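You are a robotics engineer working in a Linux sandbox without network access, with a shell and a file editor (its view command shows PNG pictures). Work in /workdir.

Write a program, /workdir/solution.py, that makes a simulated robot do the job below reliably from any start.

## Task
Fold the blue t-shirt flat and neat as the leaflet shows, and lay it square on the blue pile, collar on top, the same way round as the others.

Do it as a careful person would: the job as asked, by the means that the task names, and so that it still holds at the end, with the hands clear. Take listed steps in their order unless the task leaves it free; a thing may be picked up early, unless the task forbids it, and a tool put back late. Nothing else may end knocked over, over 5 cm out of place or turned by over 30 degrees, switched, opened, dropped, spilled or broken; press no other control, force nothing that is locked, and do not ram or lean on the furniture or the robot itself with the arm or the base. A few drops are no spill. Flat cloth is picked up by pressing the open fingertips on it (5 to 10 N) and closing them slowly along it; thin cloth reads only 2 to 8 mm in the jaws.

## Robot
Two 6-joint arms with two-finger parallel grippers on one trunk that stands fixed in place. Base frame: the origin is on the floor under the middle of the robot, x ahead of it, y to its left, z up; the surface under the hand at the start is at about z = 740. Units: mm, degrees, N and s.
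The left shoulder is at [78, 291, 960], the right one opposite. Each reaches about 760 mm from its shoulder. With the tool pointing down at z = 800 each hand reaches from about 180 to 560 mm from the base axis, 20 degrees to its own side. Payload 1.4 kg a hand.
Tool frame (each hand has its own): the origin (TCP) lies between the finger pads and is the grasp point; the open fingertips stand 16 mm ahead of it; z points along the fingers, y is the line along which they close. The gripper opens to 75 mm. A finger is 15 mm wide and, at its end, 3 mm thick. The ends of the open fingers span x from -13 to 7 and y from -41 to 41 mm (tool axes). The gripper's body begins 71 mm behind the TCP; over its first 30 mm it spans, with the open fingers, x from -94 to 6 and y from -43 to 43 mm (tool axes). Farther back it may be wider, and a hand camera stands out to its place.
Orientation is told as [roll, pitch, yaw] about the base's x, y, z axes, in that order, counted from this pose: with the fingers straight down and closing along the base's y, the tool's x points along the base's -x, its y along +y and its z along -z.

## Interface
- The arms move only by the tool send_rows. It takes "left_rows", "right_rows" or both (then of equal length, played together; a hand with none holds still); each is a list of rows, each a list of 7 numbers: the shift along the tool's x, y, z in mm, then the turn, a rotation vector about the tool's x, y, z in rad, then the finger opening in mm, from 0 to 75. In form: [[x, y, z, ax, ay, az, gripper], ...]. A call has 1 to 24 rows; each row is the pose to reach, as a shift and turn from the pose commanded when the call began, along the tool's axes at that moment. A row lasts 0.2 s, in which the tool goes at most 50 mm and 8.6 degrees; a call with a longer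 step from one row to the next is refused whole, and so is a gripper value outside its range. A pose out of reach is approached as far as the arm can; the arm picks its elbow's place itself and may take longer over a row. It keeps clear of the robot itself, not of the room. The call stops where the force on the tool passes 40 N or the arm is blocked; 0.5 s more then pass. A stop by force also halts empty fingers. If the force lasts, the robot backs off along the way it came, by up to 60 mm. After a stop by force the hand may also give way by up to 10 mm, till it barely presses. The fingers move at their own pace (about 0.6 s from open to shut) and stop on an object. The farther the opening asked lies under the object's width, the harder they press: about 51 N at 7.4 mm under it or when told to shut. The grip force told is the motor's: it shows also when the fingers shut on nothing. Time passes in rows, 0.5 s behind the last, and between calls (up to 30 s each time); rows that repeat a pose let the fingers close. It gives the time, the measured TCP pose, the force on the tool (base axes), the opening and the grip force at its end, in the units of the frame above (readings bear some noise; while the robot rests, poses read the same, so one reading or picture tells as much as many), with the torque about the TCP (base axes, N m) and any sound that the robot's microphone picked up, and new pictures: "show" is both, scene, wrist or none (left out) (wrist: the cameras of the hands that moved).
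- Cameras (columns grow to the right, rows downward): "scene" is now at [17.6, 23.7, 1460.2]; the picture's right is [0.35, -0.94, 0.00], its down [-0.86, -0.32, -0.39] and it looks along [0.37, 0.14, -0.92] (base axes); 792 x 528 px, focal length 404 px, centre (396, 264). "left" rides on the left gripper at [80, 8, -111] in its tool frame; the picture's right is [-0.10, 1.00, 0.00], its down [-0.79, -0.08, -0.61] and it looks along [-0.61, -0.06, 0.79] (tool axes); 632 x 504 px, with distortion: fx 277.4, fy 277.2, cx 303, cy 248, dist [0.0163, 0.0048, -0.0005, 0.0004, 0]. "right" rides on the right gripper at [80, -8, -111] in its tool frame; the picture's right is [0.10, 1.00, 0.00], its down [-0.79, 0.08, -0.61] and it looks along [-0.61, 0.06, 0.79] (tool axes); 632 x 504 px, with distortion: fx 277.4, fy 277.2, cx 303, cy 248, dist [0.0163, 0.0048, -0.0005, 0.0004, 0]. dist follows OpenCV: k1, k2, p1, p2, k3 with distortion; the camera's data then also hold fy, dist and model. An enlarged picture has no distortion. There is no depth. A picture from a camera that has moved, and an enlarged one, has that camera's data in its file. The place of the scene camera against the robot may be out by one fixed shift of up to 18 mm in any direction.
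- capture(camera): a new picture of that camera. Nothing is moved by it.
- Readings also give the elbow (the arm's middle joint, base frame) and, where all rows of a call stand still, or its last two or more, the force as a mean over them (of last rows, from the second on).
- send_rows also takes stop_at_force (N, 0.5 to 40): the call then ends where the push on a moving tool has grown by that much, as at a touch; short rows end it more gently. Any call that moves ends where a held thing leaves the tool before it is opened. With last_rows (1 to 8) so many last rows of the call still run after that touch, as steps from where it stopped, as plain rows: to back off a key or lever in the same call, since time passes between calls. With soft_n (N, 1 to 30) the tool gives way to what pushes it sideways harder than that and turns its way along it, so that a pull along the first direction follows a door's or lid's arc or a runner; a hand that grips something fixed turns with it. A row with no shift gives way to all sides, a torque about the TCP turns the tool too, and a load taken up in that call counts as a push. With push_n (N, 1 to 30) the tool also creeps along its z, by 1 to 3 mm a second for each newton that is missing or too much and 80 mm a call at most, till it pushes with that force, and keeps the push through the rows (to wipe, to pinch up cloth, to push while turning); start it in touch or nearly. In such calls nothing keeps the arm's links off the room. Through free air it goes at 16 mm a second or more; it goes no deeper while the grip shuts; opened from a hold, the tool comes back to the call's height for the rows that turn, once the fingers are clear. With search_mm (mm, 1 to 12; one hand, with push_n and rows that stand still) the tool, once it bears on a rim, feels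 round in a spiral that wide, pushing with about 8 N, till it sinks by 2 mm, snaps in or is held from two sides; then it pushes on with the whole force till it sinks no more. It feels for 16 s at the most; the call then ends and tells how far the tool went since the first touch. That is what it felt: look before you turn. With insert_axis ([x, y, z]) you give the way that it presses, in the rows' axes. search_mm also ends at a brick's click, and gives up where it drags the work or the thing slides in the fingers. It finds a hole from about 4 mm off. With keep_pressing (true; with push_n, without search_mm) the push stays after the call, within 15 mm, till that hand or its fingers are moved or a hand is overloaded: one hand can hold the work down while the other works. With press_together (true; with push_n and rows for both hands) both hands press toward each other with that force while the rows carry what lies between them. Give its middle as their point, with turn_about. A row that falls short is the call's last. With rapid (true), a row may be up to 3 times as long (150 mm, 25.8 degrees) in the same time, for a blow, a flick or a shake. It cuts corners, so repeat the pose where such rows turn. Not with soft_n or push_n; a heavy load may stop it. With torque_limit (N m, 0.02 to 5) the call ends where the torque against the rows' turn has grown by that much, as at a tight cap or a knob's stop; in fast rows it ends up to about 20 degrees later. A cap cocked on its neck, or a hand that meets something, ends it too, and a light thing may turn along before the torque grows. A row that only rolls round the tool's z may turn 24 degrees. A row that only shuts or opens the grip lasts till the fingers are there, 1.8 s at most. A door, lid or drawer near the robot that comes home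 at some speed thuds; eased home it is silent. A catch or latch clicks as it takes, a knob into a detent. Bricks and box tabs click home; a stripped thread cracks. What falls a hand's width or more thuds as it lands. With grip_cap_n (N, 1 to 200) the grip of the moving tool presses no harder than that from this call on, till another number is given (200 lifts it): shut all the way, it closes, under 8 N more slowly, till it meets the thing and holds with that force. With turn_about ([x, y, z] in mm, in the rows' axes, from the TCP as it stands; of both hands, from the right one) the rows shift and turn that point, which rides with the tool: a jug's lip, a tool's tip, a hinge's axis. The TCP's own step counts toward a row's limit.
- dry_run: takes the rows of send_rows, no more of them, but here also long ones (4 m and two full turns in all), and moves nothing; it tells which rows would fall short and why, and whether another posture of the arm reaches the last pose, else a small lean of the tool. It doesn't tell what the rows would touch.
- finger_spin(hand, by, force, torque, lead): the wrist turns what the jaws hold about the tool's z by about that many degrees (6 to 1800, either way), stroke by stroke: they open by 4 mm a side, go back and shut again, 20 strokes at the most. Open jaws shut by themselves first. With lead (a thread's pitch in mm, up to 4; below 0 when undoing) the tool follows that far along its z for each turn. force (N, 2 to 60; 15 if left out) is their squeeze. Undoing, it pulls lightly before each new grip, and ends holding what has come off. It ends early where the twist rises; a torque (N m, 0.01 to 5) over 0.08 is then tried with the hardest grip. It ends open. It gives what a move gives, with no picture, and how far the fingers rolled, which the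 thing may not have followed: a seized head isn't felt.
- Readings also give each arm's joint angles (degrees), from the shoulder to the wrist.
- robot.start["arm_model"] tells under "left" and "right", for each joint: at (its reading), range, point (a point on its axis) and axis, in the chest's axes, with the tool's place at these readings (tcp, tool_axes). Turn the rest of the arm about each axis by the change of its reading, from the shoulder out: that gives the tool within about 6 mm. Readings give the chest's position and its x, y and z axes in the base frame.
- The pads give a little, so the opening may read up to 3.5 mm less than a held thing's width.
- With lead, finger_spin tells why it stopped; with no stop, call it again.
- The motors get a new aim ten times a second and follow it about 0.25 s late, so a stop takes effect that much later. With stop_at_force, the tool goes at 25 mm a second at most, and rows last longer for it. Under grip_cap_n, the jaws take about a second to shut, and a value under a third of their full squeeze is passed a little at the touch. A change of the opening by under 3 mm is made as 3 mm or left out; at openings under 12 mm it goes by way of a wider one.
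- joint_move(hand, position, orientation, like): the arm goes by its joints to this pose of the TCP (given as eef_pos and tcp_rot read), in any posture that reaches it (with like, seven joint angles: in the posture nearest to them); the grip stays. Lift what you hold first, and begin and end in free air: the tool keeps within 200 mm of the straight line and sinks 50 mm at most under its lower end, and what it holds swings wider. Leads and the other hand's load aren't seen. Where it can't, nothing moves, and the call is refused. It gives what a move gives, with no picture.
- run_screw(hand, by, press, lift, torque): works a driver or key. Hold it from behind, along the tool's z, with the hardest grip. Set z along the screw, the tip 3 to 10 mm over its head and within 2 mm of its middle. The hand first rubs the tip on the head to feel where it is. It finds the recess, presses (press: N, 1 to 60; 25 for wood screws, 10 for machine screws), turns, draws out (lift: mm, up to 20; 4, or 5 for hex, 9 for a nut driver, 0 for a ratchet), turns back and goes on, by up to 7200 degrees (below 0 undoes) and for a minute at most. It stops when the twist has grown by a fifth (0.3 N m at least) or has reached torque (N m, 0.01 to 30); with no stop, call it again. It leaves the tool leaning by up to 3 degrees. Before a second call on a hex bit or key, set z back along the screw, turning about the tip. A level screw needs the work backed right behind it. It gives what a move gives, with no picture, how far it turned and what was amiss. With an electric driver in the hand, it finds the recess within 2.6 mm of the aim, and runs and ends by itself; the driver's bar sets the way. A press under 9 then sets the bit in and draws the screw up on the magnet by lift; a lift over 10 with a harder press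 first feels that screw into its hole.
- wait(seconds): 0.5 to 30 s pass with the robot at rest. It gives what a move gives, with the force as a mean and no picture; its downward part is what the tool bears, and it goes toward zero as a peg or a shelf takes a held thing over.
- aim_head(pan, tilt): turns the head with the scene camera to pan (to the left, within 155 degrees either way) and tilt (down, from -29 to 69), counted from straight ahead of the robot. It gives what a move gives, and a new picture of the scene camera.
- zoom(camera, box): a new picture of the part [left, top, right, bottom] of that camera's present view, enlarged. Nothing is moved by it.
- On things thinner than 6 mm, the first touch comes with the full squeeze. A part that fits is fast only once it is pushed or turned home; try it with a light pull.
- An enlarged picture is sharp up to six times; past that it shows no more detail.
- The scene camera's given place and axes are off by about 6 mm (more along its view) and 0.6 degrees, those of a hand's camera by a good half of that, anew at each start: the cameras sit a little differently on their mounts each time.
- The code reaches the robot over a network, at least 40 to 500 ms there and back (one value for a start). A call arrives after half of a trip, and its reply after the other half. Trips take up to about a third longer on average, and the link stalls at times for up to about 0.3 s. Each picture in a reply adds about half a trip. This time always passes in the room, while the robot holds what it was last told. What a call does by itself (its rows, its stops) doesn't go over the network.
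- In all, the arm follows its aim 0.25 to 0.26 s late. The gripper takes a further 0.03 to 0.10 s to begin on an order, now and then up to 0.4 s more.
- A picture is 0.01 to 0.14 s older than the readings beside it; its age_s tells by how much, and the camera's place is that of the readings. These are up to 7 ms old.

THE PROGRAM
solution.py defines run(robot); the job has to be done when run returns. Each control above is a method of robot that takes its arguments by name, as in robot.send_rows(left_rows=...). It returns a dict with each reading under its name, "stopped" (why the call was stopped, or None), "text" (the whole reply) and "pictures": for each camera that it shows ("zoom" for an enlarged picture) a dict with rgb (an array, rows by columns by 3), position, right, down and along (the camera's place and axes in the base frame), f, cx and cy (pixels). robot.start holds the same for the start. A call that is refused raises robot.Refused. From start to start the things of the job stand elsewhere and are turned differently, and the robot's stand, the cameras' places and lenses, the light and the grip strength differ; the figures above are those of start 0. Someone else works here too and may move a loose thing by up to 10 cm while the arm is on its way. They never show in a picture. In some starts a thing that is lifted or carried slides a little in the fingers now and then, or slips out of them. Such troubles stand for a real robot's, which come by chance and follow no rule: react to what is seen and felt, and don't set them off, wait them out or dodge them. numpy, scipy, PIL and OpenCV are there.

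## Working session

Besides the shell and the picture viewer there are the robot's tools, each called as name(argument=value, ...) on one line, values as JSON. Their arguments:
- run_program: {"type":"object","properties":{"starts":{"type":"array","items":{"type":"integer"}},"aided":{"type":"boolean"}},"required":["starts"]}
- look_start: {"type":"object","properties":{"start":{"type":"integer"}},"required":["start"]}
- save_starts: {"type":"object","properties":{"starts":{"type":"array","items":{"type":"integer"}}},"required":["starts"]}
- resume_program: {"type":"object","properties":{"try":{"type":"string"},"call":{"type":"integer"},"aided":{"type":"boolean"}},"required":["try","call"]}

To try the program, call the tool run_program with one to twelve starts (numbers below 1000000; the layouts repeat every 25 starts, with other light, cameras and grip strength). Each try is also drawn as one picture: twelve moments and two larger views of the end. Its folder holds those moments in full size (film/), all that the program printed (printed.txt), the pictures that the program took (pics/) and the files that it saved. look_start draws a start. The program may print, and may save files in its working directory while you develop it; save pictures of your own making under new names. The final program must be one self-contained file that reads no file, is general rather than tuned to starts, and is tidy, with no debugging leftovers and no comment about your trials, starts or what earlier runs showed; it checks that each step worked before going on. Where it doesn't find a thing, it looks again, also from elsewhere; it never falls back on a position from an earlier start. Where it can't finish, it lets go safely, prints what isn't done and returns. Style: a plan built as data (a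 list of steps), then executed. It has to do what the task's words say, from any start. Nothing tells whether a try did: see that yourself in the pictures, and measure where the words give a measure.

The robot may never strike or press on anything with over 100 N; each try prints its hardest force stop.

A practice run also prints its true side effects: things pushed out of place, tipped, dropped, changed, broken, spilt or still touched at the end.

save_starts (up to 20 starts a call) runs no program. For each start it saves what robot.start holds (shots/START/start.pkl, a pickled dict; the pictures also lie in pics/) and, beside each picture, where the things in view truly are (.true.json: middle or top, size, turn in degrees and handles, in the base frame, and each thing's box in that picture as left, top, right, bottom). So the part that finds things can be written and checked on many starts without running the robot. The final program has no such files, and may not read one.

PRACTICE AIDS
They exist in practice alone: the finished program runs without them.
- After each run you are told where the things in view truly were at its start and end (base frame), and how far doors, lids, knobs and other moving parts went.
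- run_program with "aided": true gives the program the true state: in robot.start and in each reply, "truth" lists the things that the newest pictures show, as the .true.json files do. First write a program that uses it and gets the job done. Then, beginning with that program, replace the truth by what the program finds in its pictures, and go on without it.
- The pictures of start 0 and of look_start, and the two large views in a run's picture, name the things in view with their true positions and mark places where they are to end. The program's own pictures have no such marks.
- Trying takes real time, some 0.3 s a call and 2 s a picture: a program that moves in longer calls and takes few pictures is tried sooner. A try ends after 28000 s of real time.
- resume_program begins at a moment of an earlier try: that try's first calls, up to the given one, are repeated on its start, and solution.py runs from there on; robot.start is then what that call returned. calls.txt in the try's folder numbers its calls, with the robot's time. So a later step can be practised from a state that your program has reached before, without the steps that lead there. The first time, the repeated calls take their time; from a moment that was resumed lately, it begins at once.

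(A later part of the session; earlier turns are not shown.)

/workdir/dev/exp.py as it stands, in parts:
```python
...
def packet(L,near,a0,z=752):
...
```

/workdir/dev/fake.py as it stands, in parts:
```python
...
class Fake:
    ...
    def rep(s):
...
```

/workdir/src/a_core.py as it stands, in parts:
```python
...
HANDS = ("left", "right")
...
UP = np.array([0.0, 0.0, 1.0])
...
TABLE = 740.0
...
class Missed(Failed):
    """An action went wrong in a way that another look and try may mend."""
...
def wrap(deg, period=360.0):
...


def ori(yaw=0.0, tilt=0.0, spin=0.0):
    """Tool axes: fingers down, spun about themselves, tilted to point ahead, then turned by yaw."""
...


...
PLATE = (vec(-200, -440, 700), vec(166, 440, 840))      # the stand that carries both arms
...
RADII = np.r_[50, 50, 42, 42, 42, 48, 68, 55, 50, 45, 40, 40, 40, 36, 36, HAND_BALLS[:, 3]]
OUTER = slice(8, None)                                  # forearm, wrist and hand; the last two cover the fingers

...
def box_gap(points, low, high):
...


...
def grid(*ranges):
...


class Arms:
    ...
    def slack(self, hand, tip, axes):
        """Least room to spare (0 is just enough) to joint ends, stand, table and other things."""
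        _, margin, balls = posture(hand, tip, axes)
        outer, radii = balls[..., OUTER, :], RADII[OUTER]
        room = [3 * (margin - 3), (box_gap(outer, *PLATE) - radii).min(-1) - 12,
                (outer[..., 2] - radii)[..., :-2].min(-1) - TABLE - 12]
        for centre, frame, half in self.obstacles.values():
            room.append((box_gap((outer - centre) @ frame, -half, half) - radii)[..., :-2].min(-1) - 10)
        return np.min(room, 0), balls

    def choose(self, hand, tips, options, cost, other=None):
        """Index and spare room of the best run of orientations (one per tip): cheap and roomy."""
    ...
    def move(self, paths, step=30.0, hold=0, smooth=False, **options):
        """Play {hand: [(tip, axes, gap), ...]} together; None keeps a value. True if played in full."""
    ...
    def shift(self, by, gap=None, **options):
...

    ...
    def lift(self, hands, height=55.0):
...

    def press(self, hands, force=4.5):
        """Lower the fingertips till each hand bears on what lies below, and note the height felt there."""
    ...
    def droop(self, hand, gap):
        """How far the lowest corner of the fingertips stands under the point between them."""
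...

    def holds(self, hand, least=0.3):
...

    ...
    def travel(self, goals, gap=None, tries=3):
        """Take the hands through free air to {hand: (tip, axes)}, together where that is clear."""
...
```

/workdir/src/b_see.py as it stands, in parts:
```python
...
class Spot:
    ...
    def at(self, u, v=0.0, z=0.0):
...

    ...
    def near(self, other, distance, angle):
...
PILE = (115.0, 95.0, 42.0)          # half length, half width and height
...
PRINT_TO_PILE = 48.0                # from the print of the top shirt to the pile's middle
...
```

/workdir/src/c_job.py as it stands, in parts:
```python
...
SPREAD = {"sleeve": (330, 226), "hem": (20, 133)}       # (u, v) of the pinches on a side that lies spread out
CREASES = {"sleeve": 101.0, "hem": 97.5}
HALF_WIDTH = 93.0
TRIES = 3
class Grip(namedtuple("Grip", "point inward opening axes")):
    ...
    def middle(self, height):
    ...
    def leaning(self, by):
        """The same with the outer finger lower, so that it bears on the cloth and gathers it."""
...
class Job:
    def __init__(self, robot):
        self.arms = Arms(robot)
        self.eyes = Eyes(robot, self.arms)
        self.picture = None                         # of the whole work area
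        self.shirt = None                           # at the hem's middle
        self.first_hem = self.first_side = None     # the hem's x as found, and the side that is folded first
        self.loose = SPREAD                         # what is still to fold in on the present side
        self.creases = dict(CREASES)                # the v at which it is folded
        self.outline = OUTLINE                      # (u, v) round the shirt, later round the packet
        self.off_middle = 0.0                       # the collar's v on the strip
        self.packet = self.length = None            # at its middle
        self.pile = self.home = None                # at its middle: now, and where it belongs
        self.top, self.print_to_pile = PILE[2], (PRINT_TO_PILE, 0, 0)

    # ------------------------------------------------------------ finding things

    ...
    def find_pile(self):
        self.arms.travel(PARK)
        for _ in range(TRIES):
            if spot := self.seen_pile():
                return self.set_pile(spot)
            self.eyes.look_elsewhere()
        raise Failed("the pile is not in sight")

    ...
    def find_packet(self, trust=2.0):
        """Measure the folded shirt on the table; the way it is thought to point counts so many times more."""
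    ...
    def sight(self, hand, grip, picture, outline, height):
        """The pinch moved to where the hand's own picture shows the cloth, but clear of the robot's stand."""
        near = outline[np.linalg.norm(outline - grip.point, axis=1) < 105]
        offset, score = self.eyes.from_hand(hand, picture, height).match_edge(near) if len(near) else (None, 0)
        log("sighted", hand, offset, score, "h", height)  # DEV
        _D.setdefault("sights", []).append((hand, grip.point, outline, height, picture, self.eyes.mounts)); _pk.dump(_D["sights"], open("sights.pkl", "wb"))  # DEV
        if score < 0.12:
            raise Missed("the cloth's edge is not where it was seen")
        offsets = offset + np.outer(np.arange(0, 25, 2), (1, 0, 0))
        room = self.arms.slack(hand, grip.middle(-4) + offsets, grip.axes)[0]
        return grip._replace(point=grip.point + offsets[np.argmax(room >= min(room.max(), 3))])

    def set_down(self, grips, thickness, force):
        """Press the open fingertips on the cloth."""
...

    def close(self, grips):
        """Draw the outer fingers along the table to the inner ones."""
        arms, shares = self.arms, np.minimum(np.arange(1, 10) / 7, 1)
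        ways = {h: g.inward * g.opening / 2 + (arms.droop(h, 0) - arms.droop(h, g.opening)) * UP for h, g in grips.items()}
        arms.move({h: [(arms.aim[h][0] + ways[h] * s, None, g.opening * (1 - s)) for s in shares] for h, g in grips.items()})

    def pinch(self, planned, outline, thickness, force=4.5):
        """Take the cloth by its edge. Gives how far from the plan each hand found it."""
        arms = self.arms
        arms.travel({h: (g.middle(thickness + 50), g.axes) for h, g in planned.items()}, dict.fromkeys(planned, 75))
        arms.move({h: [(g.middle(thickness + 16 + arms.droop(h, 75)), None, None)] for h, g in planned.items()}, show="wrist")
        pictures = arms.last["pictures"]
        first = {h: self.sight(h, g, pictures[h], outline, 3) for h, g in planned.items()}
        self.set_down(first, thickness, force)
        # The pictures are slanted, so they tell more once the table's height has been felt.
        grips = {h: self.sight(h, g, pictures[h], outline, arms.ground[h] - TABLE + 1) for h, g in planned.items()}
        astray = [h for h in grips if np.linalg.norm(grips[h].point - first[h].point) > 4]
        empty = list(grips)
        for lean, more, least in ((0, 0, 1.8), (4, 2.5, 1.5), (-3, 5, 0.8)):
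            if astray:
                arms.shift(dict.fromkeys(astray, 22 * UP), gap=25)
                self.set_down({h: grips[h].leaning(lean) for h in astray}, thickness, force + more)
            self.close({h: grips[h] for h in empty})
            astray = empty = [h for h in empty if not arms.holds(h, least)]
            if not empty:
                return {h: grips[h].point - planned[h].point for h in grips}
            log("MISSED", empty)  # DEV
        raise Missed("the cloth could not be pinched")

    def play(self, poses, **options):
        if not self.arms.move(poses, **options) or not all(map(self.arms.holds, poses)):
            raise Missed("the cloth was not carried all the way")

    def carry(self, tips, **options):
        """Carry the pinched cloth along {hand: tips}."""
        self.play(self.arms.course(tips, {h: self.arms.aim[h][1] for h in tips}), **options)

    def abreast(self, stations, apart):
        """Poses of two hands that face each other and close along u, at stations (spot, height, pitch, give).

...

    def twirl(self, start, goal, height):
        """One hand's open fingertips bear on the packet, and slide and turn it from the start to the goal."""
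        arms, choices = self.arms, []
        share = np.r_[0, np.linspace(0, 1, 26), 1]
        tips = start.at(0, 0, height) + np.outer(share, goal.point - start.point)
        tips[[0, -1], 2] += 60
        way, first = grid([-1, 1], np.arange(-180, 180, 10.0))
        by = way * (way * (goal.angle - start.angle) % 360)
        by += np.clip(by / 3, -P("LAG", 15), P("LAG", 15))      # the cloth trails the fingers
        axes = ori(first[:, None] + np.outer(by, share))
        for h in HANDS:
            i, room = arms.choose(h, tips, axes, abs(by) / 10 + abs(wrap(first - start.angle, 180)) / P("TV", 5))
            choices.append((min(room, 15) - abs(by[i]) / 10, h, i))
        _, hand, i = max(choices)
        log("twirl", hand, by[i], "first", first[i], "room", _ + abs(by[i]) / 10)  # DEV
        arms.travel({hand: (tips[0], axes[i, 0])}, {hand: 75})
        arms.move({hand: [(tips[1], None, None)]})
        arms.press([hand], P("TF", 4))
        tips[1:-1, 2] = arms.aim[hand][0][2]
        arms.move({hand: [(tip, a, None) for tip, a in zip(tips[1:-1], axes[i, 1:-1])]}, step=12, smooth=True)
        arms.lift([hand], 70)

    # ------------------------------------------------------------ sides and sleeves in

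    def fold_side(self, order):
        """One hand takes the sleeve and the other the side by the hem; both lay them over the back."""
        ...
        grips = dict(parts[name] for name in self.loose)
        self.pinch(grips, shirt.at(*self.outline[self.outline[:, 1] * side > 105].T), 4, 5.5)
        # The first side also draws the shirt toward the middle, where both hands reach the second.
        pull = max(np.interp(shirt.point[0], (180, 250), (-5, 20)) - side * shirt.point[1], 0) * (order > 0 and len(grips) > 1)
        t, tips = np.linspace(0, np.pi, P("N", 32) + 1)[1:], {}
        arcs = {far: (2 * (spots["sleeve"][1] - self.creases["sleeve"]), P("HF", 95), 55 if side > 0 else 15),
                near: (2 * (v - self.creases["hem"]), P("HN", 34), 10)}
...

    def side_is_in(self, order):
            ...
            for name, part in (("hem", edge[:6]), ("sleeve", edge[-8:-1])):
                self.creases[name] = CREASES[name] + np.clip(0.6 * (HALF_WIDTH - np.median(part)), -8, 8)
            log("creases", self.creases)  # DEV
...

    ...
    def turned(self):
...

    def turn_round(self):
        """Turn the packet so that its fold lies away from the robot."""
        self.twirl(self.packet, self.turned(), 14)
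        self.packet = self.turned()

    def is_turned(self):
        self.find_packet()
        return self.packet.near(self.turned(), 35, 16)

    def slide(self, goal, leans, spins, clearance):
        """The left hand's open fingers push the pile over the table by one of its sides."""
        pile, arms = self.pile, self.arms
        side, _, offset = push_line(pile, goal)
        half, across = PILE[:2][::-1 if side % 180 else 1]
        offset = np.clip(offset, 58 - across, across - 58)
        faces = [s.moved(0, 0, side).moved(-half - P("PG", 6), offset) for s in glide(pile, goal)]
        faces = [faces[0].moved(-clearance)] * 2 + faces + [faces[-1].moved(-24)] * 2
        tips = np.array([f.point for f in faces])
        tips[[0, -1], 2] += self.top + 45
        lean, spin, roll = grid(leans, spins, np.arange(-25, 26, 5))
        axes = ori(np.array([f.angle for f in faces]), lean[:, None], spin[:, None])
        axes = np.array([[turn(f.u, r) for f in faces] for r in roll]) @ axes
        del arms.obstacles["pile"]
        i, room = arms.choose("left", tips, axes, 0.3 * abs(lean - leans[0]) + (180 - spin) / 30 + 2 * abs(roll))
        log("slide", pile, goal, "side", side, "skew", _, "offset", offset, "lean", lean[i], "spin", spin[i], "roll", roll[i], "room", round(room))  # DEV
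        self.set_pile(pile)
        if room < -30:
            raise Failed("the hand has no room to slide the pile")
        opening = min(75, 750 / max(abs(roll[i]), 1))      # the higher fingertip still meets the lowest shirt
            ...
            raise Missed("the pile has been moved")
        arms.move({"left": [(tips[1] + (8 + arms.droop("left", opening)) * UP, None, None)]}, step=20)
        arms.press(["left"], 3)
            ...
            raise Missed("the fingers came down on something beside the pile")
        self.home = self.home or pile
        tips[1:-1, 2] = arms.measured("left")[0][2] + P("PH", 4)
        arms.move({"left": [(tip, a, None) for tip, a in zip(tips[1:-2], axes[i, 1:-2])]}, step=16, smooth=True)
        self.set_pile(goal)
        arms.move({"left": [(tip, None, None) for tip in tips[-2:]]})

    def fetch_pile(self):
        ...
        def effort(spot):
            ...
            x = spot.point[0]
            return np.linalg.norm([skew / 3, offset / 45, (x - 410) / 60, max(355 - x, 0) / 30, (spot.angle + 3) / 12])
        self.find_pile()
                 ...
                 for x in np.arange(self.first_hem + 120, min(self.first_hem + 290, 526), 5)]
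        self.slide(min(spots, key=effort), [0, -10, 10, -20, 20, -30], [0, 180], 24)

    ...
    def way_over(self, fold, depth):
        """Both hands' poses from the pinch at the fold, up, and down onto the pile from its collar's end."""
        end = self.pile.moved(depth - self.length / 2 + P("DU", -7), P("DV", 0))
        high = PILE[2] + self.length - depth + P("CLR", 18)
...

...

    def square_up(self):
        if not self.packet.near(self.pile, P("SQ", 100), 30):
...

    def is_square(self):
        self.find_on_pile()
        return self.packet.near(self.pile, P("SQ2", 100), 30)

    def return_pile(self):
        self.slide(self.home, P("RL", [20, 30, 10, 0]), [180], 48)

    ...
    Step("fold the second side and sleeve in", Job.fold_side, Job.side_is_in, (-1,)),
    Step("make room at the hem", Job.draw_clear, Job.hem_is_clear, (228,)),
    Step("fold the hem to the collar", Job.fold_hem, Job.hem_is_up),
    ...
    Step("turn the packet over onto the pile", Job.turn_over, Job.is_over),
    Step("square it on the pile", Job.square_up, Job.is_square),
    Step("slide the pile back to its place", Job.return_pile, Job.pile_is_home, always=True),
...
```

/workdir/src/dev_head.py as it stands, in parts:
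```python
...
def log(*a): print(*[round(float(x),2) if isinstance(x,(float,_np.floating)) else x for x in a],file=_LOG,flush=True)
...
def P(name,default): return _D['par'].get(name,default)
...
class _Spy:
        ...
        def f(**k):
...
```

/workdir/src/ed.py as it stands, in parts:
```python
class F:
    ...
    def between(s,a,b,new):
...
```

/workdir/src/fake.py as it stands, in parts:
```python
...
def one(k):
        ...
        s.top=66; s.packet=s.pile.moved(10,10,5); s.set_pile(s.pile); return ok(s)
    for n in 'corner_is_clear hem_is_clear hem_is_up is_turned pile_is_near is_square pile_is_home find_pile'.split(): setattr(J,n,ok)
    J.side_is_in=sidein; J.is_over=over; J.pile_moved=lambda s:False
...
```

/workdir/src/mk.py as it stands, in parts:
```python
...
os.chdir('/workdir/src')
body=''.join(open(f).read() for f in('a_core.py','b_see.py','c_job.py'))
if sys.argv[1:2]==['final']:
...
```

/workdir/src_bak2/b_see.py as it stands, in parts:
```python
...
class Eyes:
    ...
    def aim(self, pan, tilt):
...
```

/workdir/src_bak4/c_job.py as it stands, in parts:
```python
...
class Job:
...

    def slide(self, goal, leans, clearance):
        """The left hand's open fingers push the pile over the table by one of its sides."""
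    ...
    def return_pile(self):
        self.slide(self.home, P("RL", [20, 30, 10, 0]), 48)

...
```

```bash
cd /workdir/src; cp -r /workdir/src /workdir/src_bak5; cat ed.py; cat > e1.py <<'E'
from ed import F
with F('a_core.py') as f:
    f.rep('''OUTER = slice(8, None) ''','''KEEP_OFF = np.r_[[12] * 19, [22] * 4, [12] * 4]          # from the stand
OUTER = slice(8, None) ''')
    f.rep('(box_gap(outer, *PLATE) - radii).min(-1) - 12,','(box_gap(outer, *PLATE) - radii - KEEP_OFF[OUTER]).min(-1),')
with F('c_job.py') as f:
    f.rep('CREASES = {"sleeve": 101.0, "hem": 97.5}\nHALF_WIDTH = 93.0','CREASES = {"sleeve": 94.0, "hem": 95.0}                 # the v at which a side is folded\nHALF_WIDTHS = {"sleeve": 89.0, "hem": 91.0}             # what should come of that')
    f.rep('np.argmax(room >= min(room.max(), 3))','np.argmax(room >= min(room.max() - 2, 3))')
    f.between('    def close(self, grips):','    def play(self','''    def close(self, grips):
        """Draw the outer fingers along the table to the inner ones."""
        arms, shares = self.arms, np.minimum(np.arange(1, 10) / 7, 1)
        ways = {h: g.inward * g.opening / 2 + (arms.droop(h, 0) - arms.droop(h, g.opening)) * UP for h, g in grips.items()}
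        ends = {h: arms.aim[h][0] + ways[h] for h in grips}
        if not arms.move({h: [(ends[h] - ways[h] * (1 - s), None, g.opening * (1 - s)) for s in shares] for h, g in grips.items()}):
            arms.move({h: [(ends[h] + 2 * UP, None, 0)] for h in grips}, step=4, hold=3)

    def hover(self, grips, thickness):
        self.arms.travel({h: (g.middle(thickness + 50), g.axes) for h, g in grips.items()}, dict.fromkeys(grips, 75))

    def place(self, planned, outline, thickness, force):
        """Set the open fingers on the cloth where the hands' own pictures show it. Gives these pinches."""
        arms = self.arms
        arms.move({h: [(g.middle(thickness + 16 + arms.droop(h, 75)), g.axes, 75)] * 2 for h, g in planned.items()}, show="wrist")
        pictures = arms.last["pictures"]
        first = {h: self.sight(h, g, pictures[h], outline, 3) for h, g in planned.items()}
        self.set_down(first, thickness, force)
        # The pictures are slanted, so they tell more once the table's height has been felt.
        grips = {h: self.sight(h, g, pictures[h], outline, arms.ground[h] - TABLE + 1) for h, g in planned.items()}
        if astray := [h for h in grips if np.linalg.norm(grips[h].point - first[h].point) > 4]:
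            arms.shift(dict.fromkeys(astray, 22 * UP))
            self.set_down({h: grips[h] for h in astray}, thickness, force)
        return grips

    def pinch(self, planned, outline, thickness, force=4.5):
        """Take the cloth by its edge. Gives how far from the plan each hand found it."""
        arms, empty, grips = self.arms, list(planned), {}
        self.hover(planned, thickness)
        for lean, more, least in ((0, 0, 1.45), (4, 2.5, 1.45), (-3, 5, 0.8)):
            grips.update(self.place({h: planned[h].leaning(lean) for h in empty}, outline, thickness, force + more))
            self.close({h: grips[h] for h in empty})
            if not (empty := [h for h in empty if not arms.holds(h, least)]):
                return {h: grips[h].point - planned[h].point for h in grips}
            log("MISSED", empty)  # DEV
            arms.shift(dict.fromkeys(empty, (thickness + 22) * UP), gap=25, hold=1)
        raise Missed("the cloth could not be pinched")

''')
    f.rep('''        self.pinch(grips, shirt.at(*self.outline[self.outline[:, 1] * side > 105].T), 4, 5.5)
''','''        self.hover(grips, 4)
        for h in reversed(grips):       # the hem first: a miss there shifts the cloth
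            self.pinch({h: grips[h]}, shirt.at(*self.outline[self.outline[:, 1] * side > 105].T), 4, 5.5)
''')
    f.rep('''arcs = {far: (2 * (spots["sleeve"][1] - self.creases["sleeve"]), P''','''log("folding", self.creases["sleeve"] + 2 * side, self.creases["hem"])  # DEV
        arcs = {far: (2 * (spots["sleeve"][1] - self.creases["sleeve"] - 2 * side), P''')
    f.rep('(HALF_WIDTH - np.median(part))','(HALF_WIDTHS[name] - np.median(part))')
    f.rep('Job.hem_is_clear, (228,)','Job.hem_is_clear, (240,)')
    # twirl
    f.between('    def twirl(self','    # ------------------------------------------------------------ sides','')
    f.between('    def turn_round(self):','    def slide(self','''    def turn_round(self):
        """One hand's open fingertips bear on the packet and turn it, so that its fold lies away from the robot."""
        arms, start, goal, choices = self.arms, self.packet, self.turned(), []
        share = np.r_[0, np.linspace(0, 1, 26), 1]
        tips = start.at(0, 0, 14) + np.outer(share, goal.point - start.point)
        tips[[0, -1], 2] += 60
        way, first = grid([-1, 1], np.arange(-180, 180, 10.0))
        by = way * (way * (goal.angle - start.angle) % 360)
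        by += np.clip(by, -P("LAG", 15), P("LAG", 15))      # the cloth trails the fingers
        axes = ori(first[:, None] + np.outer(by, share))
        for h in HANDS:
            i, room = arms.choose(h, tips, axes, abs(by) / 10 + abs(wrap(first - start.angle, 180)) / P("TV", 5))
            choices.append((min(room, 15) - abs(by[i]) / 10, h, i))
        _, hand, i = max(choices)
        log("twirl", hand, by[i], "first", first[i], "room", _ + abs(by[i]) / 10)  # DEV
        arms.travel({hand: (tips[0], axes[i, 0])}, {hand: 75})
        arms.move({hand: [(tips[1], None, None)]})
        arms.press([hand], P("TF", 6.5) + 2.5 * self.attempt)
        tips[1:-1, 2] = arms.aim[hand][0][2]
        arms.move({hand: [(tip, a, None) for tip, a in zip(tips[1:-1], axes[i, 1:-1])]}, step=12, smooth=True)
        arms.lift([hand], 70)
        self.packet = goal

    def is_turned(self):
        self.find_packet()
        return self.packet.near(self.turned(), 35 + 5 * self.attempt, 14 + 7 * self.attempt)

''')
    f.rep('for _ in range(TRIES):\n            try:\n                step.act','for self.attempt in range(TRIES):\n            try:\n                step.act')
    f.rep('''        self.top, self.print_to_pile = PILE[2], (PRINT_TO_PILE, 0, 0)
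''','''        self.top, self.print_to_pile = PILE[2], (PRINT_TO_PILE, 0, 0)
        self.attempt = 0                            # at the present step
''')
    # slide
    f.rep('def slide(self, goal, leans, spins, clearance):','def slide(self, goal, leans, clearance):')
    f.rep('''        lean, spin, roll = grid(leans, spins, np.arange(-25, 26, 5))
        axes = ori(np.array([f.angle for f in faces]), lean[:, None], spin[:, None])
''','''        lean, roll = grid(leans, np.arange(-25, 26, 5))
        axes = ori(np.array([f.angle for f in faces]), lean[:, None], 180)
''')
    f.rep(' + (180 - spin) / 30 + 2 * abs(roll))',' + 2 * abs(roll))')
    f.rep(' "spin", spin[i],','')
    f.rep('''        arms.move({"left": [(tip, None, None) for tip in tips[-2:]]})
''','''        arms.move({"left": [(tips[-2], None, None)]})
        arms.lift(["left"], tips[-1, 2] - tips[-2, 2])
''')
    f.rep('''        arms.move({"left": [(tips[1] + (8''','''        self.home = self.home or pile
        arms.move({"left": [(tips[1] + (8''')
    f.rep('''        self.home = self.home or pile
        tips[1:-1, 2]''','''        tips[1:-1, 2]''')
    f.rep('[0, -10, 10, -20, 20, -30], [0, 180], 24)','[0, -10, 10, -20, 20, -30], 30)')
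    f.rep('P("RL", [20, 30, 10, 0]), [180], 48)','P("RL", [20, 30, 10, 0]), 48)')
    f.rep('np.linalg.norm([skew / 3, offset / 45, (x - 410) / 60,','np.linalg.norm([skew / 4, offset / 45, (x - 410) / 50,')
    f.rep('P("DV", 0)','P("DV", -6)')
    f.between('    def square_up(self):','    def return_pile','''    def is_square(self):
        return self.packet.near(self.pile, P("SQ2", 100), 30)

''')
    f.rep('Job.square_up, Job.is_square','Job.find_on_pile, Job.is_square')
E
python3 e1.py && python3 mk.py && time python3 fake.py; grep -h "^slide" /tmp/fk/{0,8,12,22,15,9,24,19}/log.txt | cut -c1-170
```

```text
class F:
    def __init__(s,n): s.n='/workdir/src/'+n; s.s=open(s.n).read()
    def rep(s,a,b):
        assert s.s.count(a)==1,(s.s.count(a),a); s.s=s.s.replace(a,b)
    def between(s,a,b,new):
        assert s.s.count(a)==1,(s.s.count(a),a)
        i=s.s.index(a); j=s.s.index(b,i); s.s=s.s[:i]+new+s.s[j:]
    def __enter__(s): return s
    def __exit__(s,t,*a):
        if t is None: open(s.n,'w').write(s.s)
slide Spot((532.0,446.0),1.0) Spot((488.0,175.0),-14.0) side -90 skew -2.72 offset 18.24 lean -30 roll 5 room 26
slide Spot((528.0,471.0),28.0) Spot((522.0,175.0),-24.0) side -90 skew -3.16 offset 49.38 lean 0 spin 0 roll 10 room 23
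slide Spot((522.0,175.0),-24.0) Spot((528.0,471.0),28.0) side 90 skew -3.16 offset -38.9 lean 0 spin 180 roll -20 room 20
slide Spot((468.0,488.0),30.0) Spot((512.0,175.0),-12.0) side -90 skew -1.0 offset 35.05 lean 0 spin 0 roll 0 room 21
slide Spot((512.0,175.0),-12.0) Spot((468.0,488.0),30.0) side 90 skew -1.0 offset -31.74 lean 0 spin 180 roll -10 room 9
slide Spot((467.0,448.0),24.0) Spot((497.0,175.0),-10.0) side -90 skew -0.73 offset 32.32 lean 0 spin 180 roll 0 room 33
slide Spot((497.0,175.0),-10.0) Spot((467.0,448.0),24.0) side 90 skew -0.73 offset -29.9 lean 0 spin 180 roll -10 room 23
slide Spot((470.0,322.0),16.0) Spot((485.0,175.0),-4.0) side -90 skew -0.17 offset 34.31 lean 0 spin 180 roll 0 room 46
slide Spot((485.0,175.0),-4.0) Spot((470.0,322.0),16.0) side 90 skew -0.17 offset -33.73 lean 0 spin 180 roll -15 room 35
slide Spot((427.0,434.0),23.0) Spot((462.0,175.0),-6.0) side -90 skew -0.8 offset 29.22 lean 0 spin 180 roll 0 room 46
slide Spot((462.0,175.0),-6.0) Spot((427.0,434.0),23.0) side 90 skew -0.8 offset -26.55 lean 0 spin 180 roll -5 room 20
slide Spot((407.0,493.0),19.0) Spot((442.0,175.0),-6.0) side -90 skew -0.22 offset 20.0 lean 0 spin 180 roll 0 room 46
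slide Spot((442.0,175.0),-6.0) Spot((407.0,493.0),19.0) side 90 skew -0.22 offset -19.28 lean 0 spin 180 roll 0 room 20
slide Spot((327.0,365.0),-23.0) Spot((313.0,175.0),10.0) side -90 skew 2.29 offset -47.32 lean 0 spin 180 roll 0 room 9
slide Spot((313.0,175.0),10.0) Spot((327.0,365.0),-23.0) side 90 skew 2.29 offset 39.74 lean 0 spin 180 roll 10 room 8multiprocessing.pool.RemoteTraceback: 
"""
Traceback (most recent call last):
  File "/workdir/src/fake.py", line 32, in one
    f=f0.Fake(k,G); t=time.time(); G['run'](f)
                                   ~~~~~~~~^^^
  File "solution.py", line 1242, in run
    job.perform(step)
    ~~~~~~~~~~~^^^^^^
  File "solution.py", line 1203, in perform
    step.act(self, *step.arguments)
    ~~~~~~~~^^^^^^^^^^^^^^^^^^^^^^^
  File "solution.py", line 1171, in find_on_pile
    mark, score = self.eyes.view(self.pile.corners(190, 190), PILE[2] + THICK).match_print(self.pile, 90, 40)
                  ^^^^^^^^^^^^^^^^^^^^^^^^^^^^^^^^^^^^^^^^^^^^^^^^^^^^^^^^^^^^^^^^^^^^^^^^
AttributeError: 'V' object has no attribute 'match_print'
"""

The above exception was the direct cause of the following exception:

Traceback (most recent call last):
  File "/workdir/src/fake.py", line 44, in <module>
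    for r in p.imap(one,[int(a) for a in sys.argv[1:]] or range(25)): print(r,flush=True)
             ~~~~~~^^^^^^^^^^^^^^^^^^^^^^^^^^^^^^^^^^^^^^^^^^^^^^^^^
AttributeError: 'V' object has no attribute 'match_print'

real	0m2.637s
user	0m4.736s
sys	0m0.269s
```

```bash
cd /workdir/src; sed -i "s/is_square pile_is_home find_pile'/is_square pile_is_home find_pile find_on_pile'/" fake.py; time python3 fake.py; grep -h "^slide" /tmp/fk/{0,8,12,22,15,9,24,19}/log.txt | cut -c1-170
```

```text
0 t 253 cpu 2 {} {}
1 t 259 cpu 2 {} {}
2 t 282 cpu 3 {} {'2course': -10.0}
3 t 262 cpu 2 {} {}
4 t 266 cpu 2 {} {}
5 t 265 cpu 2 {} {'2course': -2.0}
6 t 282 cpu 3 {} {}
7 t 284 cpu 3 {('left plate', 40): -2.2} {'2grip': -3.0, '2course': -9.0}
8 t 255 cpu 2 {} {'9abreast': -2.0}
9 t 285 cpu 3 {} {'2course': -7.0}
10 t 271 cpu 3 {} {'2course': -2.0, '5drag': -3.39}
11 t 260 cpu 2 {} {}
12 t 250 cpu 2 {} {'9abreast': -2.0}
13 t 285 cpu 3 {} {'2course': -8.0}
14 t 246 cpu 2 {} {'9abreast': -2.0}
15 t 265 cpu 2 {} {}
16 t 262 cpu 2 {} {}
17 t 246 cpu 2 {} {}
18 t 266 cpu 3 {} {'2course': -2.0}
19 t 287 cpu 3 {} {}
20 t 280 cpu 3 {} {}
21 t 261 cpu 3 {} {}
22 t 269 cpu 3 {} {}
23 t 284 cpu 3 {} {'2course': -11.0}
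24 t 271 cpu 3 {} {}
slide Spot((532.0,446.0),1.0) Spot((488.0,175.0),-14.0) side -90 skew -2.72 offset 18.24 lean -30 roll 5 room 26
slide Spot((488.0,175.0),-14.0) Spot((532.0,446.0),1.0) side 90 skew -2.72 offset -9.22 lean 0 roll 0 room 15
slide Spot((528.0,471.0),28.0) Spot((522.0,175.0),-22.0) side -90 skew -4.16 offset 49.34 lean -20 roll 10 room 37
slide Spot((522.0,175.0),-22.0) Spot((528.0,471.0),28.0) side 90 skew -4.16 offset -35.55 lean 0 roll -20 room 25
slide Spot((468.0,488.0),30.0) Spot((497.0,175.0),-14.0) side -90 skew -2.71 offset 39.67 lean -10 roll 0 room 19
slide Spot((497.0,175.0),-14.0) Spot((468.0,488.0),30.0) side 90 skew -2.71 offset -30.69 lean 0 roll -5 room 5
slide Spot((467.0,448.0),24.0) Spot((487.0,175.0),-12.0) side -90 skew -1.81 offset 36.05 lean 0 roll 0 room 35
slide Spot((487.0,175.0),-12.0) Spot((467.0,448.0),24.0) side 90 skew -1.81 offset -30.05 lean 0 roll -5 room 10
slide Spot((470.0,322.0),16.0) Spot((485.0,175.0),-4.0) side -90 skew -0.17 offset 34.31 lean 0 roll 0 room 46
slide Spot((485.0,175.0),-4.0) Spot((470.0,322.0),16.0) side 90 skew -0.17 offset -33.73 lean 0 roll -15 room 35
slide Spot((427.0,434.0),23.0) Spot((457.0,175.0),-8.0) side -90 skew -0.89 offset 31.36 lean 0 roll 0 room 46
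slide Spot((457.0,175.0),-8.0) Spot((427.0,434.0),23.0) side 90 skew -0.89 offset -28.4 lean 0 roll -5 room 35
slide Spot((407.0,493.0),19.0) Spot((437.0,175.0),-6.0) side -90 skew -1.11 offset 21.51 lean 0 roll 0 room 46
slide Spot((437.0,175.0),-6.0) Spot((407.0,493.0),19.0) side 90 skew -1.11 offset -17.83 lean 0 roll 0 room 26
slide Spot((327.0,365.0),-23.0) Spot((318.0,175.0),10.0) side -90 skew 3.79 offset -49.88 lean 0 roll 0 room 1
slide Spot((318.0,175.0),10.0) Spot((327.0,365.0),-23.0) side 90 skew 3.79 offset 37.33 lean 0 roll 10 room 0
real	0m32.271s
user	1m0.625s
sys	0m1.742s
```

run_program(starts=[150,153,155,157,158,160,163,164,165,167,169,173], aided=true)

```text
start 150: the program ran to its end; ended at 259 s after 162 calls; force stops 1, the hardest at 40 N; side effects: none; picture: runs/043_start150/film.png
truly, at the start (base frame, mm): blue t-shirt middle [484.0, 55.0, 742.0], its own corners (two of the hem, then the upper outer ends) [[269.0, -133.0, 742.0], [238.0, 199.0, 741.0], [575.0, 316.0, 743.0], [622.0, -186.0, 743.0]], the middle of its top edge [686.0, 73.0, 742.0], 100% lying open; folded blue t-shirt middle [532.0, 446.0, 771.0], turned -89.0 degrees; folded blue t-shirt middle [542.0, 450.0, 750.0], turned -92.0 degrees
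truly, at the end (base frame, mm): blue t-shirt middle [516.0, 431.0, 794.0], its own corners (two of the hem, then the upper outer ends) [[611.0, 503.0, 786.0], [618.0, 404.0, 790.0], [577.0, 467.0, 787.0], [544.0, 390.0, 797.0]], the middle of its top edge [634.0, 442.0, 783.0], 27% lying open; red pillar candle middle [337.0, 670.0, 771.0], turned 90.0 degrees; candle socket middle [337.0, 755.0, 748.0], turned 90.0 degrees; top frame middle [452.0, 710.0, 746.0], turned -90.0 degrees
The shirt is folded and lies on the pile.

start 153: the program ran to its end; ended at 277 s after 164 calls; force stops 0; side effects: none; picture: runs/043_start153/film.png
truly, at the start (base frame, mm): blue t-shirt middle [428.0, 0.0, 742.0], its own corners (two of the hem, then the upper outer ends) [[197.0, -167.0, 742.0], [197.0, 166.0, 742.0], [543.0, 252.0, 743.0], [543.0, -252.0, 743.0]], the middle of its top edge [631.0, 0.0, 742.0], 100% lying open; folded blue t-shirt middle [373.0, 442.0, 771.0], turned -115.0 degrees; folded blue t-shirt middle [382.0, 446.0, 750.0], turned -117.0 degrees
truly, at the end (base frame, mm): blue t-shirt middle [341.0, 433.0, 800.0], its own corners (two of the hem, then the upper outer ends) [[446.0, 473.0, 784.0], [414.0, 376.0, 794.0], [398.0, 452.0, 805.0], [348.0, 377.0, 796.0]], the middle of its top edge [456.0, 391.0, 783.0], 25% lying open; red pillar candle middle [237.0, 620.0, 771.0], turned 90.0 degrees; candle socket middle [237.0, 705.0, 748.0], turned 90.0 degrees; folded blue t-shirt middle [373.0, 430.0, 771.0], turned -107.0 degrees; top frame middle [352.0, 660.0, 746.0], turned -90.0 degrees; folded blue t-shirt middle [380.0, 427.0, 750.0], turned -109.0 degrees; lantern base middle [357.0, 830.0, 752.0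], turned -90.0 degrees; lantern roof middle [497.0, 660.0, 772.0], turned -90.0 degrees
The shirt is folded and lies on the pile.

start 155: the program ran to its end; ended at 241 s after 140 calls; force stops 0; side effects: none; picture: runs/043_start155/film.png
truly, at the start (base frame, mm): blue t-shirt middle [450.0, -70.0, 742.0], its own corners (two of the hem, then the upper outer ends) [[225.0, -245.0, 742.0], [213.0, 88.0, 742.0], [556.0, 187.0, 743.0], [574.0, -318.0, 743.0]], the middle of its top edge [653.0, -62.0, 742.0], 100% lying open; folded blue t-shirt middle [427.0, 356.0, 771.0], turned -106.0 degrees; folded blue t-shirt middle [436.0, 356.0, 750.0], turned -108.0 degrees
truly, at the end (base frame, mm): blue t-shirt middle [389.0, 341.0, 796.0], its own corners (two of the hem, then the upper outer ends) [[496.0, 372.0, 793.0], [449.0, 269.0, 787.0], [422.0, 378.0, 800.0], [422.0, 291.0, 793.0]], the middle of its top edge [501.0, 324.0, 784.0], 27% lying open; red pillar candle middle [287.0, 570.0, 771.0], turned 90.0 degrees; candle socket middle [287.0, 655.0, 748.0], turned 90.0 degrees; top frame middle [402.0, 610.0, 746.0], turned -90.0 degrees; folded blue t-shirt middle [418.0, 348.0, 771.0], turned -103.0 degrees; folded blue t-shirt middle [427.0, 340.0, 750.0], turned -103.0 degrees; lantern base middle [407.0, 780.0, 752.0], turned -90.0 degrees
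The shirt is folded and lies on the pile.

start 157: the program ran to its end; ended at 260 s after 155 calls; force stops 0; side effects: none; picture: runs/043_start157/film.png
truly, at the start (base frame, mm): blue t-shirt middle [401.0, 57.0, 742.0], its own corners (two of the hem, then the upper outer ends) [[166.0, -105.0, 742.0], [173.0, 228.0, 742.0], [521.0, 307.0, 743.0], [510.0, -198.0, 743.0]], the middle of its top edge [604.0, 53.0, 742.0], 100% lying open; folded blue t-shirt middle [353.0, 452.0, 771.0], turned -89.0 degrees; folded blue t-shirt middle [363.0, 455.0, 750.0], turned -92.0 degrees
truly, at the end (base frame, mm): blue t-shirt middle [333.0, 434.0, 794.0], its own corners (two of the hem, then the upper outer ends) [[420.0, 494.0, 795.0], [422.0, 397.0, 785.0], [423.0, 448.0, 786.0], [363.0, 404.0, 797.0]], the middle of its top edge [445.0, 459.0, 783.0], 29% lying open; red pillar candle middle [237.0, 670.0, 771.0], turned 90.0 degrees; folded blue t-shirt middle [349.0, 442.0, 771.0], turned -86.0 degrees; folded blue t-shirt middle [362.0, 445.0, 750.0], turned -87.0 degrees; candle socket middle [237.0, 755.0, 748.0], turned 90.0 degrees; top frame middle [352.0, 710.0, 746.0], turned -90.0 degrees
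The shirt is folded and lies on the pile.

start 158: the program ran to its end; ended at 299 s after 178 calls; force stops 0; side effects: none; picture: runs/043_start158/film.png
truly, at the start (base frame, mm): blue t-shirt middle [528.0, 50.0, 742.0], its own corners (two of the hem, then the upper outer ends) [[297.0, -116.0, 742.0], [296.0, 217.0, 742.0], [643.0, 303.0, 743.0], [643.0, -202.0, 743.0]], the middle of its top edge [731.0, 50.0, 742.0], 100% lying open; folded blue t-shirt middle [528.0, 471.0, 771.0], turned -62.0 degrees; folded blue t-shirt middle [534.0, 476.0, 750.0], turned -65.0 degrees
truly, at the end (base frame, mm): blue t-shirt middle [519.0, 454.0, 793.0], its own corners (two of the hem, then the upper outer ends) [[561.0, 602.0, 773.0], [619.0, 437.0, 795.0], [541.0, 511.0, 789.0], [563.0, 427.0, 797.0]], the middle of its top edge [632.0, 485.0, 783.0], 31% lying open; red pillar candle middle [337.0, 670.0, 771.0], turned 90.0 degrees; candle socket middle [337.0, 755.0, 748.0], turned 90.0 degrees; top frame middle [452.0, 710.0, 746.0], turned -90.0 degrees
The shirt is folded and lies on the pile.

start 160: the program ran to its end; ended at 320 s after 174 calls; force stops 0; side effects: none; picture: runs/043_start160/film.png
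truly, at the start (base frame, mm): blue t-shirt middle [431.0, -143.0, 742.0], its own corners (two of the hem, then the upper outer ends) [[210.0, -323.0, 742.0], [190.0, 9.0, 741.0], [530.0, 116.0, 743.0], [562.0, -387.0, 743.0]], the middle of its top edge [633.0, -130.0, 742.0], 100% lying open; folded blue t-shirt middle [385.0, 347.0, 771.0], turned -103.0 degrees; folded blue t-shirt middle [395.0, 346.0, 750.0], turned -106.0 degrees
truly, at the end (base frame, mm): blue t-shirt middle [384.0, 334.0, 793.0], its own corners (two of the hem, then the upper outer ends) [[483.0, 357.0, 795.0], [485.0, 229.0, 789.0], [408.0, 371.0, 797.0], [429.0, 288.0, 787.0]], the middle of its top edge [487.0, 289.0, 792.0], 28% lying open; red pillar candle middle [287.0, 520.0, 771.0], turned 90.0 degrees; candle socket middle [287.0, 605.0, 748.0], turned 90.0 degrees; top frame middle [402.0, 560.0, 746.0], turned -90.0 degrees; folded blue t-shirt middle [390.0, 334.0, 771.0], turned -101.0 degrees; folded blue t-shirt middle [399.0, 327.0, 750.0], turned -102.0 degrees; lantern base middle [407.0, 730.0, 752.0], turned -90.0 degrees
The shirt is folded and lies on the pile.

start 163: the program ran to its end; ended at 290 s after 174 calls; force stops 0; side effects: none; picture: runs/043_start163/film.png
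truly, at the start (base frame, mm): blue t-shirt middle [408.0, 23.0, 742.0], its own corners (two of the hem, then the upper outer ends) [[175.0, -142.0, 742.0], [178.0, 191.0, 742.0], [525.0, 274.0, 743.0], [521.0, -230.0, 743.0]], the middle of its top edge [611.0, 22.0, 742.0], 100% lying open; folded blue t-shirt middle [374.0, 436.0, 771.0], turned -101.0 degrees; folded blue t-shirt middle [383.0, 434.0, 750.0], turned -103.0 degrees; leaflet middle [732.0, 385.0, 873.0], turned -94.0 degrees
truly, at the end (base frame, mm): blue t-shirt middle [362.0, 427.0, 794.0], its own corners (two of the hem, then the upper outer ends) [[479.0, 464.0, 790.0], [446.0, 377.0, 795.0], [404.0, 460.0, 787.0], [368.0, 379.0, 802.0]], the middle of its top edge [477.0, 418.0, 785.0], 27% lying open; red pillar candle middle [237.0, 620.0, 771.0], turned 90.0 degrees; candle socket middle [237.0, 705.0, 748.0], turned 90.0 degrees; folded blue t-shirt middle [378.0, 428.0, 771.0], turned -98.0 degrees; folded blue t-shirt middle [387.0, 421.0, 750.0], turned -99.0 degrees; top frame middle [352.0, 660.0, 746.0], turned -90.0 degrees
The shirt is folded and lies on the pile.

start 164: the program ran to its end; ended at 263 s after 146 calls; force stops 0; side effects: none; picture: runs/043_start164/film.png
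truly, at the start (base frame, mm): blue t-shirt middle [528.0, 100.0, 742.0], its own corners (two of the hem, then the upper outer ends) [[297.0, -67.0, 742.0], [297.0, 266.0, 742.0], [643.0, 352.0, 743.0], [643.0, -152.0, 743.0]], the middle of its top edge [731.0, 100.0, 742.0], 100% lying open; folded blue t-shirt middle [423.0, 475.0, 771.0], turned -90.0 degrees; folded blue t-shirt middle [433.0, 477.0, 750.0], turned -93.0 degrees
truly, at the end (base frame, mm): blue t-shirt middle [421.0, 464.0, 791.0], its own corners (two of the hem, then the upper outer ends) [[518.0, 581.0, 775.0], [521.0, 384.0, 785.0], [461.0, 513.0, 787.0], [453.0, 430.0, 791.0]], the middle of its top edge [534.0, 446.0, 783.0], 32% lying open; red pillar candle middle [337.0, 720.0, 771.0], turned 90.0 degrees; folded blue t-shirt middle [430.0, 468.0, 771.0], turned -91.0 degrees; folded blue t-shirt middle [442.0, 466.0, 750.0], turned -92.0 degrees; candle socket middle [337.0, 805.0, 748.0], turned 90.0 degrees
The shirt is folded and lies on the pile.

start 165: the program ran to its end; ended at 278 s after 141 calls; force stops 0; side effects: none; picture: runs/043_start165/film.png
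truly, at the start (base frame, mm): blue t-shirt middle [456.0, -60.0, 742.0], its own corners (two of the hem, then the upper outer ends) [[221.0, -221.0, 742.0], [229.0, 112.0, 742.0], [575.0, 188.0, 742.0], [565.0, -315.0, 743.0]], the middle of its top edge [659.0, -65.0, 742.0], 100% lying open; folded blue t-shirt middle [470.0, 322.0, 771.0], turned -74.0 degrees; folded blue t-shirt middle [480.0, 334.0, 750.0], turned -76.0 degrees
truly, at the end (base frame, mm): blue t-shirt middle [482.0, 319.0, 794.0], its own corners (two of the hem, then the upper outer ends) [[547.0, 410.0, 788.0], [575.0, 256.0, 783.0], [560.0, 353.0, 793.0], [526.0, 304.0, 787.0]], the middle of its top edge [585.0, 364.0, 781.0], 29% lying open; red pillar candle middle [287.0, 570.0, 771.0], turned 90.0 degrees; candle socket middle [287.0, 655.0, 748.0], turned 90.0 degrees; top frame middle [402.0, 610.0, 746.0], turned -90.0 degrees; folded blue t-shirt middle [477.0, 319.0, 771.0], turned -74.0 degrees; lantern base middle [407.0, 780.0, 752.0], turned -90.0 degrees
The shirt is folded and lies on the pile.

start 167: the program ran to its end; ended at 247 s after 142 calls; force stops 0; side effects: none; picture: runs/043_start167/film.png
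truly, at the start (base frame, mm): blue t-shirt middle [497.0, 55.0, 742.0], its own corners (two of the hem, then the upper outer ends) [[260.0, -103.0, 742.0], [272.0, 230.0, 742.0], [621.0, 303.0, 743.0], [603.0, -202.0, 743.0]], the middle of its top edge [700.0, 47.0, 742.0], 100% lying open; folded blue t-shirt middle [397.0, 413.0, 771.0], turned -96.0 degrees; folded blue t-shirt middle [407.0, 410.0, 750.0], turned -99.0 degrees
truly, at the end (base frame, mm): blue t-shirt middle [382.0, 400.0, 795.0], its own corners (two of the hem, then the upper outer ends) [[474.0, 485.0, 791.0], [457.0, 359.0, 788.0], [419.0, 435.0, 786.0], [418.0, 357.0, 809.0]], the middle of its top edge [504.0, 383.0, 783.0], 30% lying open; red pillar candle middle [337.0, 670.0, 771.0], turned 90.0 degrees; folded blue t-shirt middle [397.0, 403.0, 771.0], turned -92.0 degrees; folded blue t-shirt middle [407.0, 401.0, 750.0], turned -94.0 degrees; candle socket middle [337.0, 755.0, 748.0], turned 90.0 degrees; top frame middle [452.0, 710.0, 746.0], turned -90.0 degrees
The shirt is folded and lies on the pile.

start 169: the program ran to its end; ended at 239 s after 142 calls; force stops 0; side effects: none; picture: runs/043_start169/film.png
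truly, at the start (base frame, mm): blue t-shirt middle [410.0, -55.0, 742.0], its own corners (two of the hem, then the upper outer ends) [[176.0, -218.0, 742.0], [181.0, 115.0, 742.0], [529.0, 195.0, 743.0], [521.0, -309.0, 743.0]], the middle of its top edge [613.0, -58.0, 742.0], 100% lying open; folded blue t-shirt middle [327.0, 365.0, 771.0], turned -113.0 degrees; folded blue t-shirt middle [336.0, 370.0, 750.0], turned -116.0 degrees
truly, at the end (base frame, mm): blue t-shirt middle [325.0, 354.0, 795.0], its own corners (two of the hem, then the upper outer ends) [[422.0, 342.0, 791.0], [377.0, 250.0, 794.0], [377.0, 354.0, 811.0], [340.0, 314.0, 788.0]], the middle of its top edge [422.0, 296.0, 783.0], 29% lying open; red pillar candle middle [237.0, 570.0, 771.0], turned 90.0 degrees; candle socket middle [237.0, 655.0, 748.0], turned 90.0 degrees; top frame middle [352.0, 610.0, 746.0], turned -90.0 degrees; folded blue t-shirt middle [337.0, 353.0, 771.0], turned -120.0 degrees; folded blue t-shirt middle [343.0, 349.0, 750.0], turned -119.0 degrees; lantern base middle [357.0, 780.0, 752.0], turned -90.0 degrees; lantern roof middle [497.0, 610.0, 772.0], turned -90.0 degrees
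The shirt is folded and lies on the pile.

start 173: the program ran to its end; ended at 293 s after 154 calls; force stops 0; side effects: none; picture: runs/043_start173/film.png
truly, at the start (base frame, mm): blue t-shirt middle [404.0, 54.0, 742.0], its own corners (two of the hem, then the upper outer ends) [[177.0, -118.0, 742.0], [169.0, 215.0, 742.0], [513.0, 309.0, 743.0], [525.0, -195.0, 743.0]], the middle of its top edge [607.0, 59.0, 742.0], 100% lying open; folded blue t-shirt middle [348.0, 474.0, 771.0], turned -80.0 degrees; folded blue t-shirt middle [359.0, 486.0, 750.0], turned -83.0 degrees; leaflet middle [716.0, 412.0, 873.0], turned -92.0 degrees
truly, at the end (base frame, mm): blue t-shirt middle [335.0, 463.0, 796.0], its own corners (two of the hem, then the upper outer ends) [[405.0, 537.0, 783.0], [428.0, 436.0, 792.0], [378.0, 496.0, 794.0], [373.0, 435.0, 801.0]], the middle of its top edge [450.0, 486.0, 783.0], 29% lying open; red pillar candle middle [237.0, 670.0, 771.0], turned 90.0 degrees; folded blue t-shirt middle [354.0, 465.0, 771.0], turned -78.0 degrees; folded blue t-shirt middle [364.0, 473.0, 750.0], turned -79.0 degrees; candle socket middle [237.0, 755.0, 748.0], turned 90.0 degrees; top frame middle [352.0, 710.0, 746.0], turned -90.0 degrees
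The shirt is folded and lies on the pile.
```

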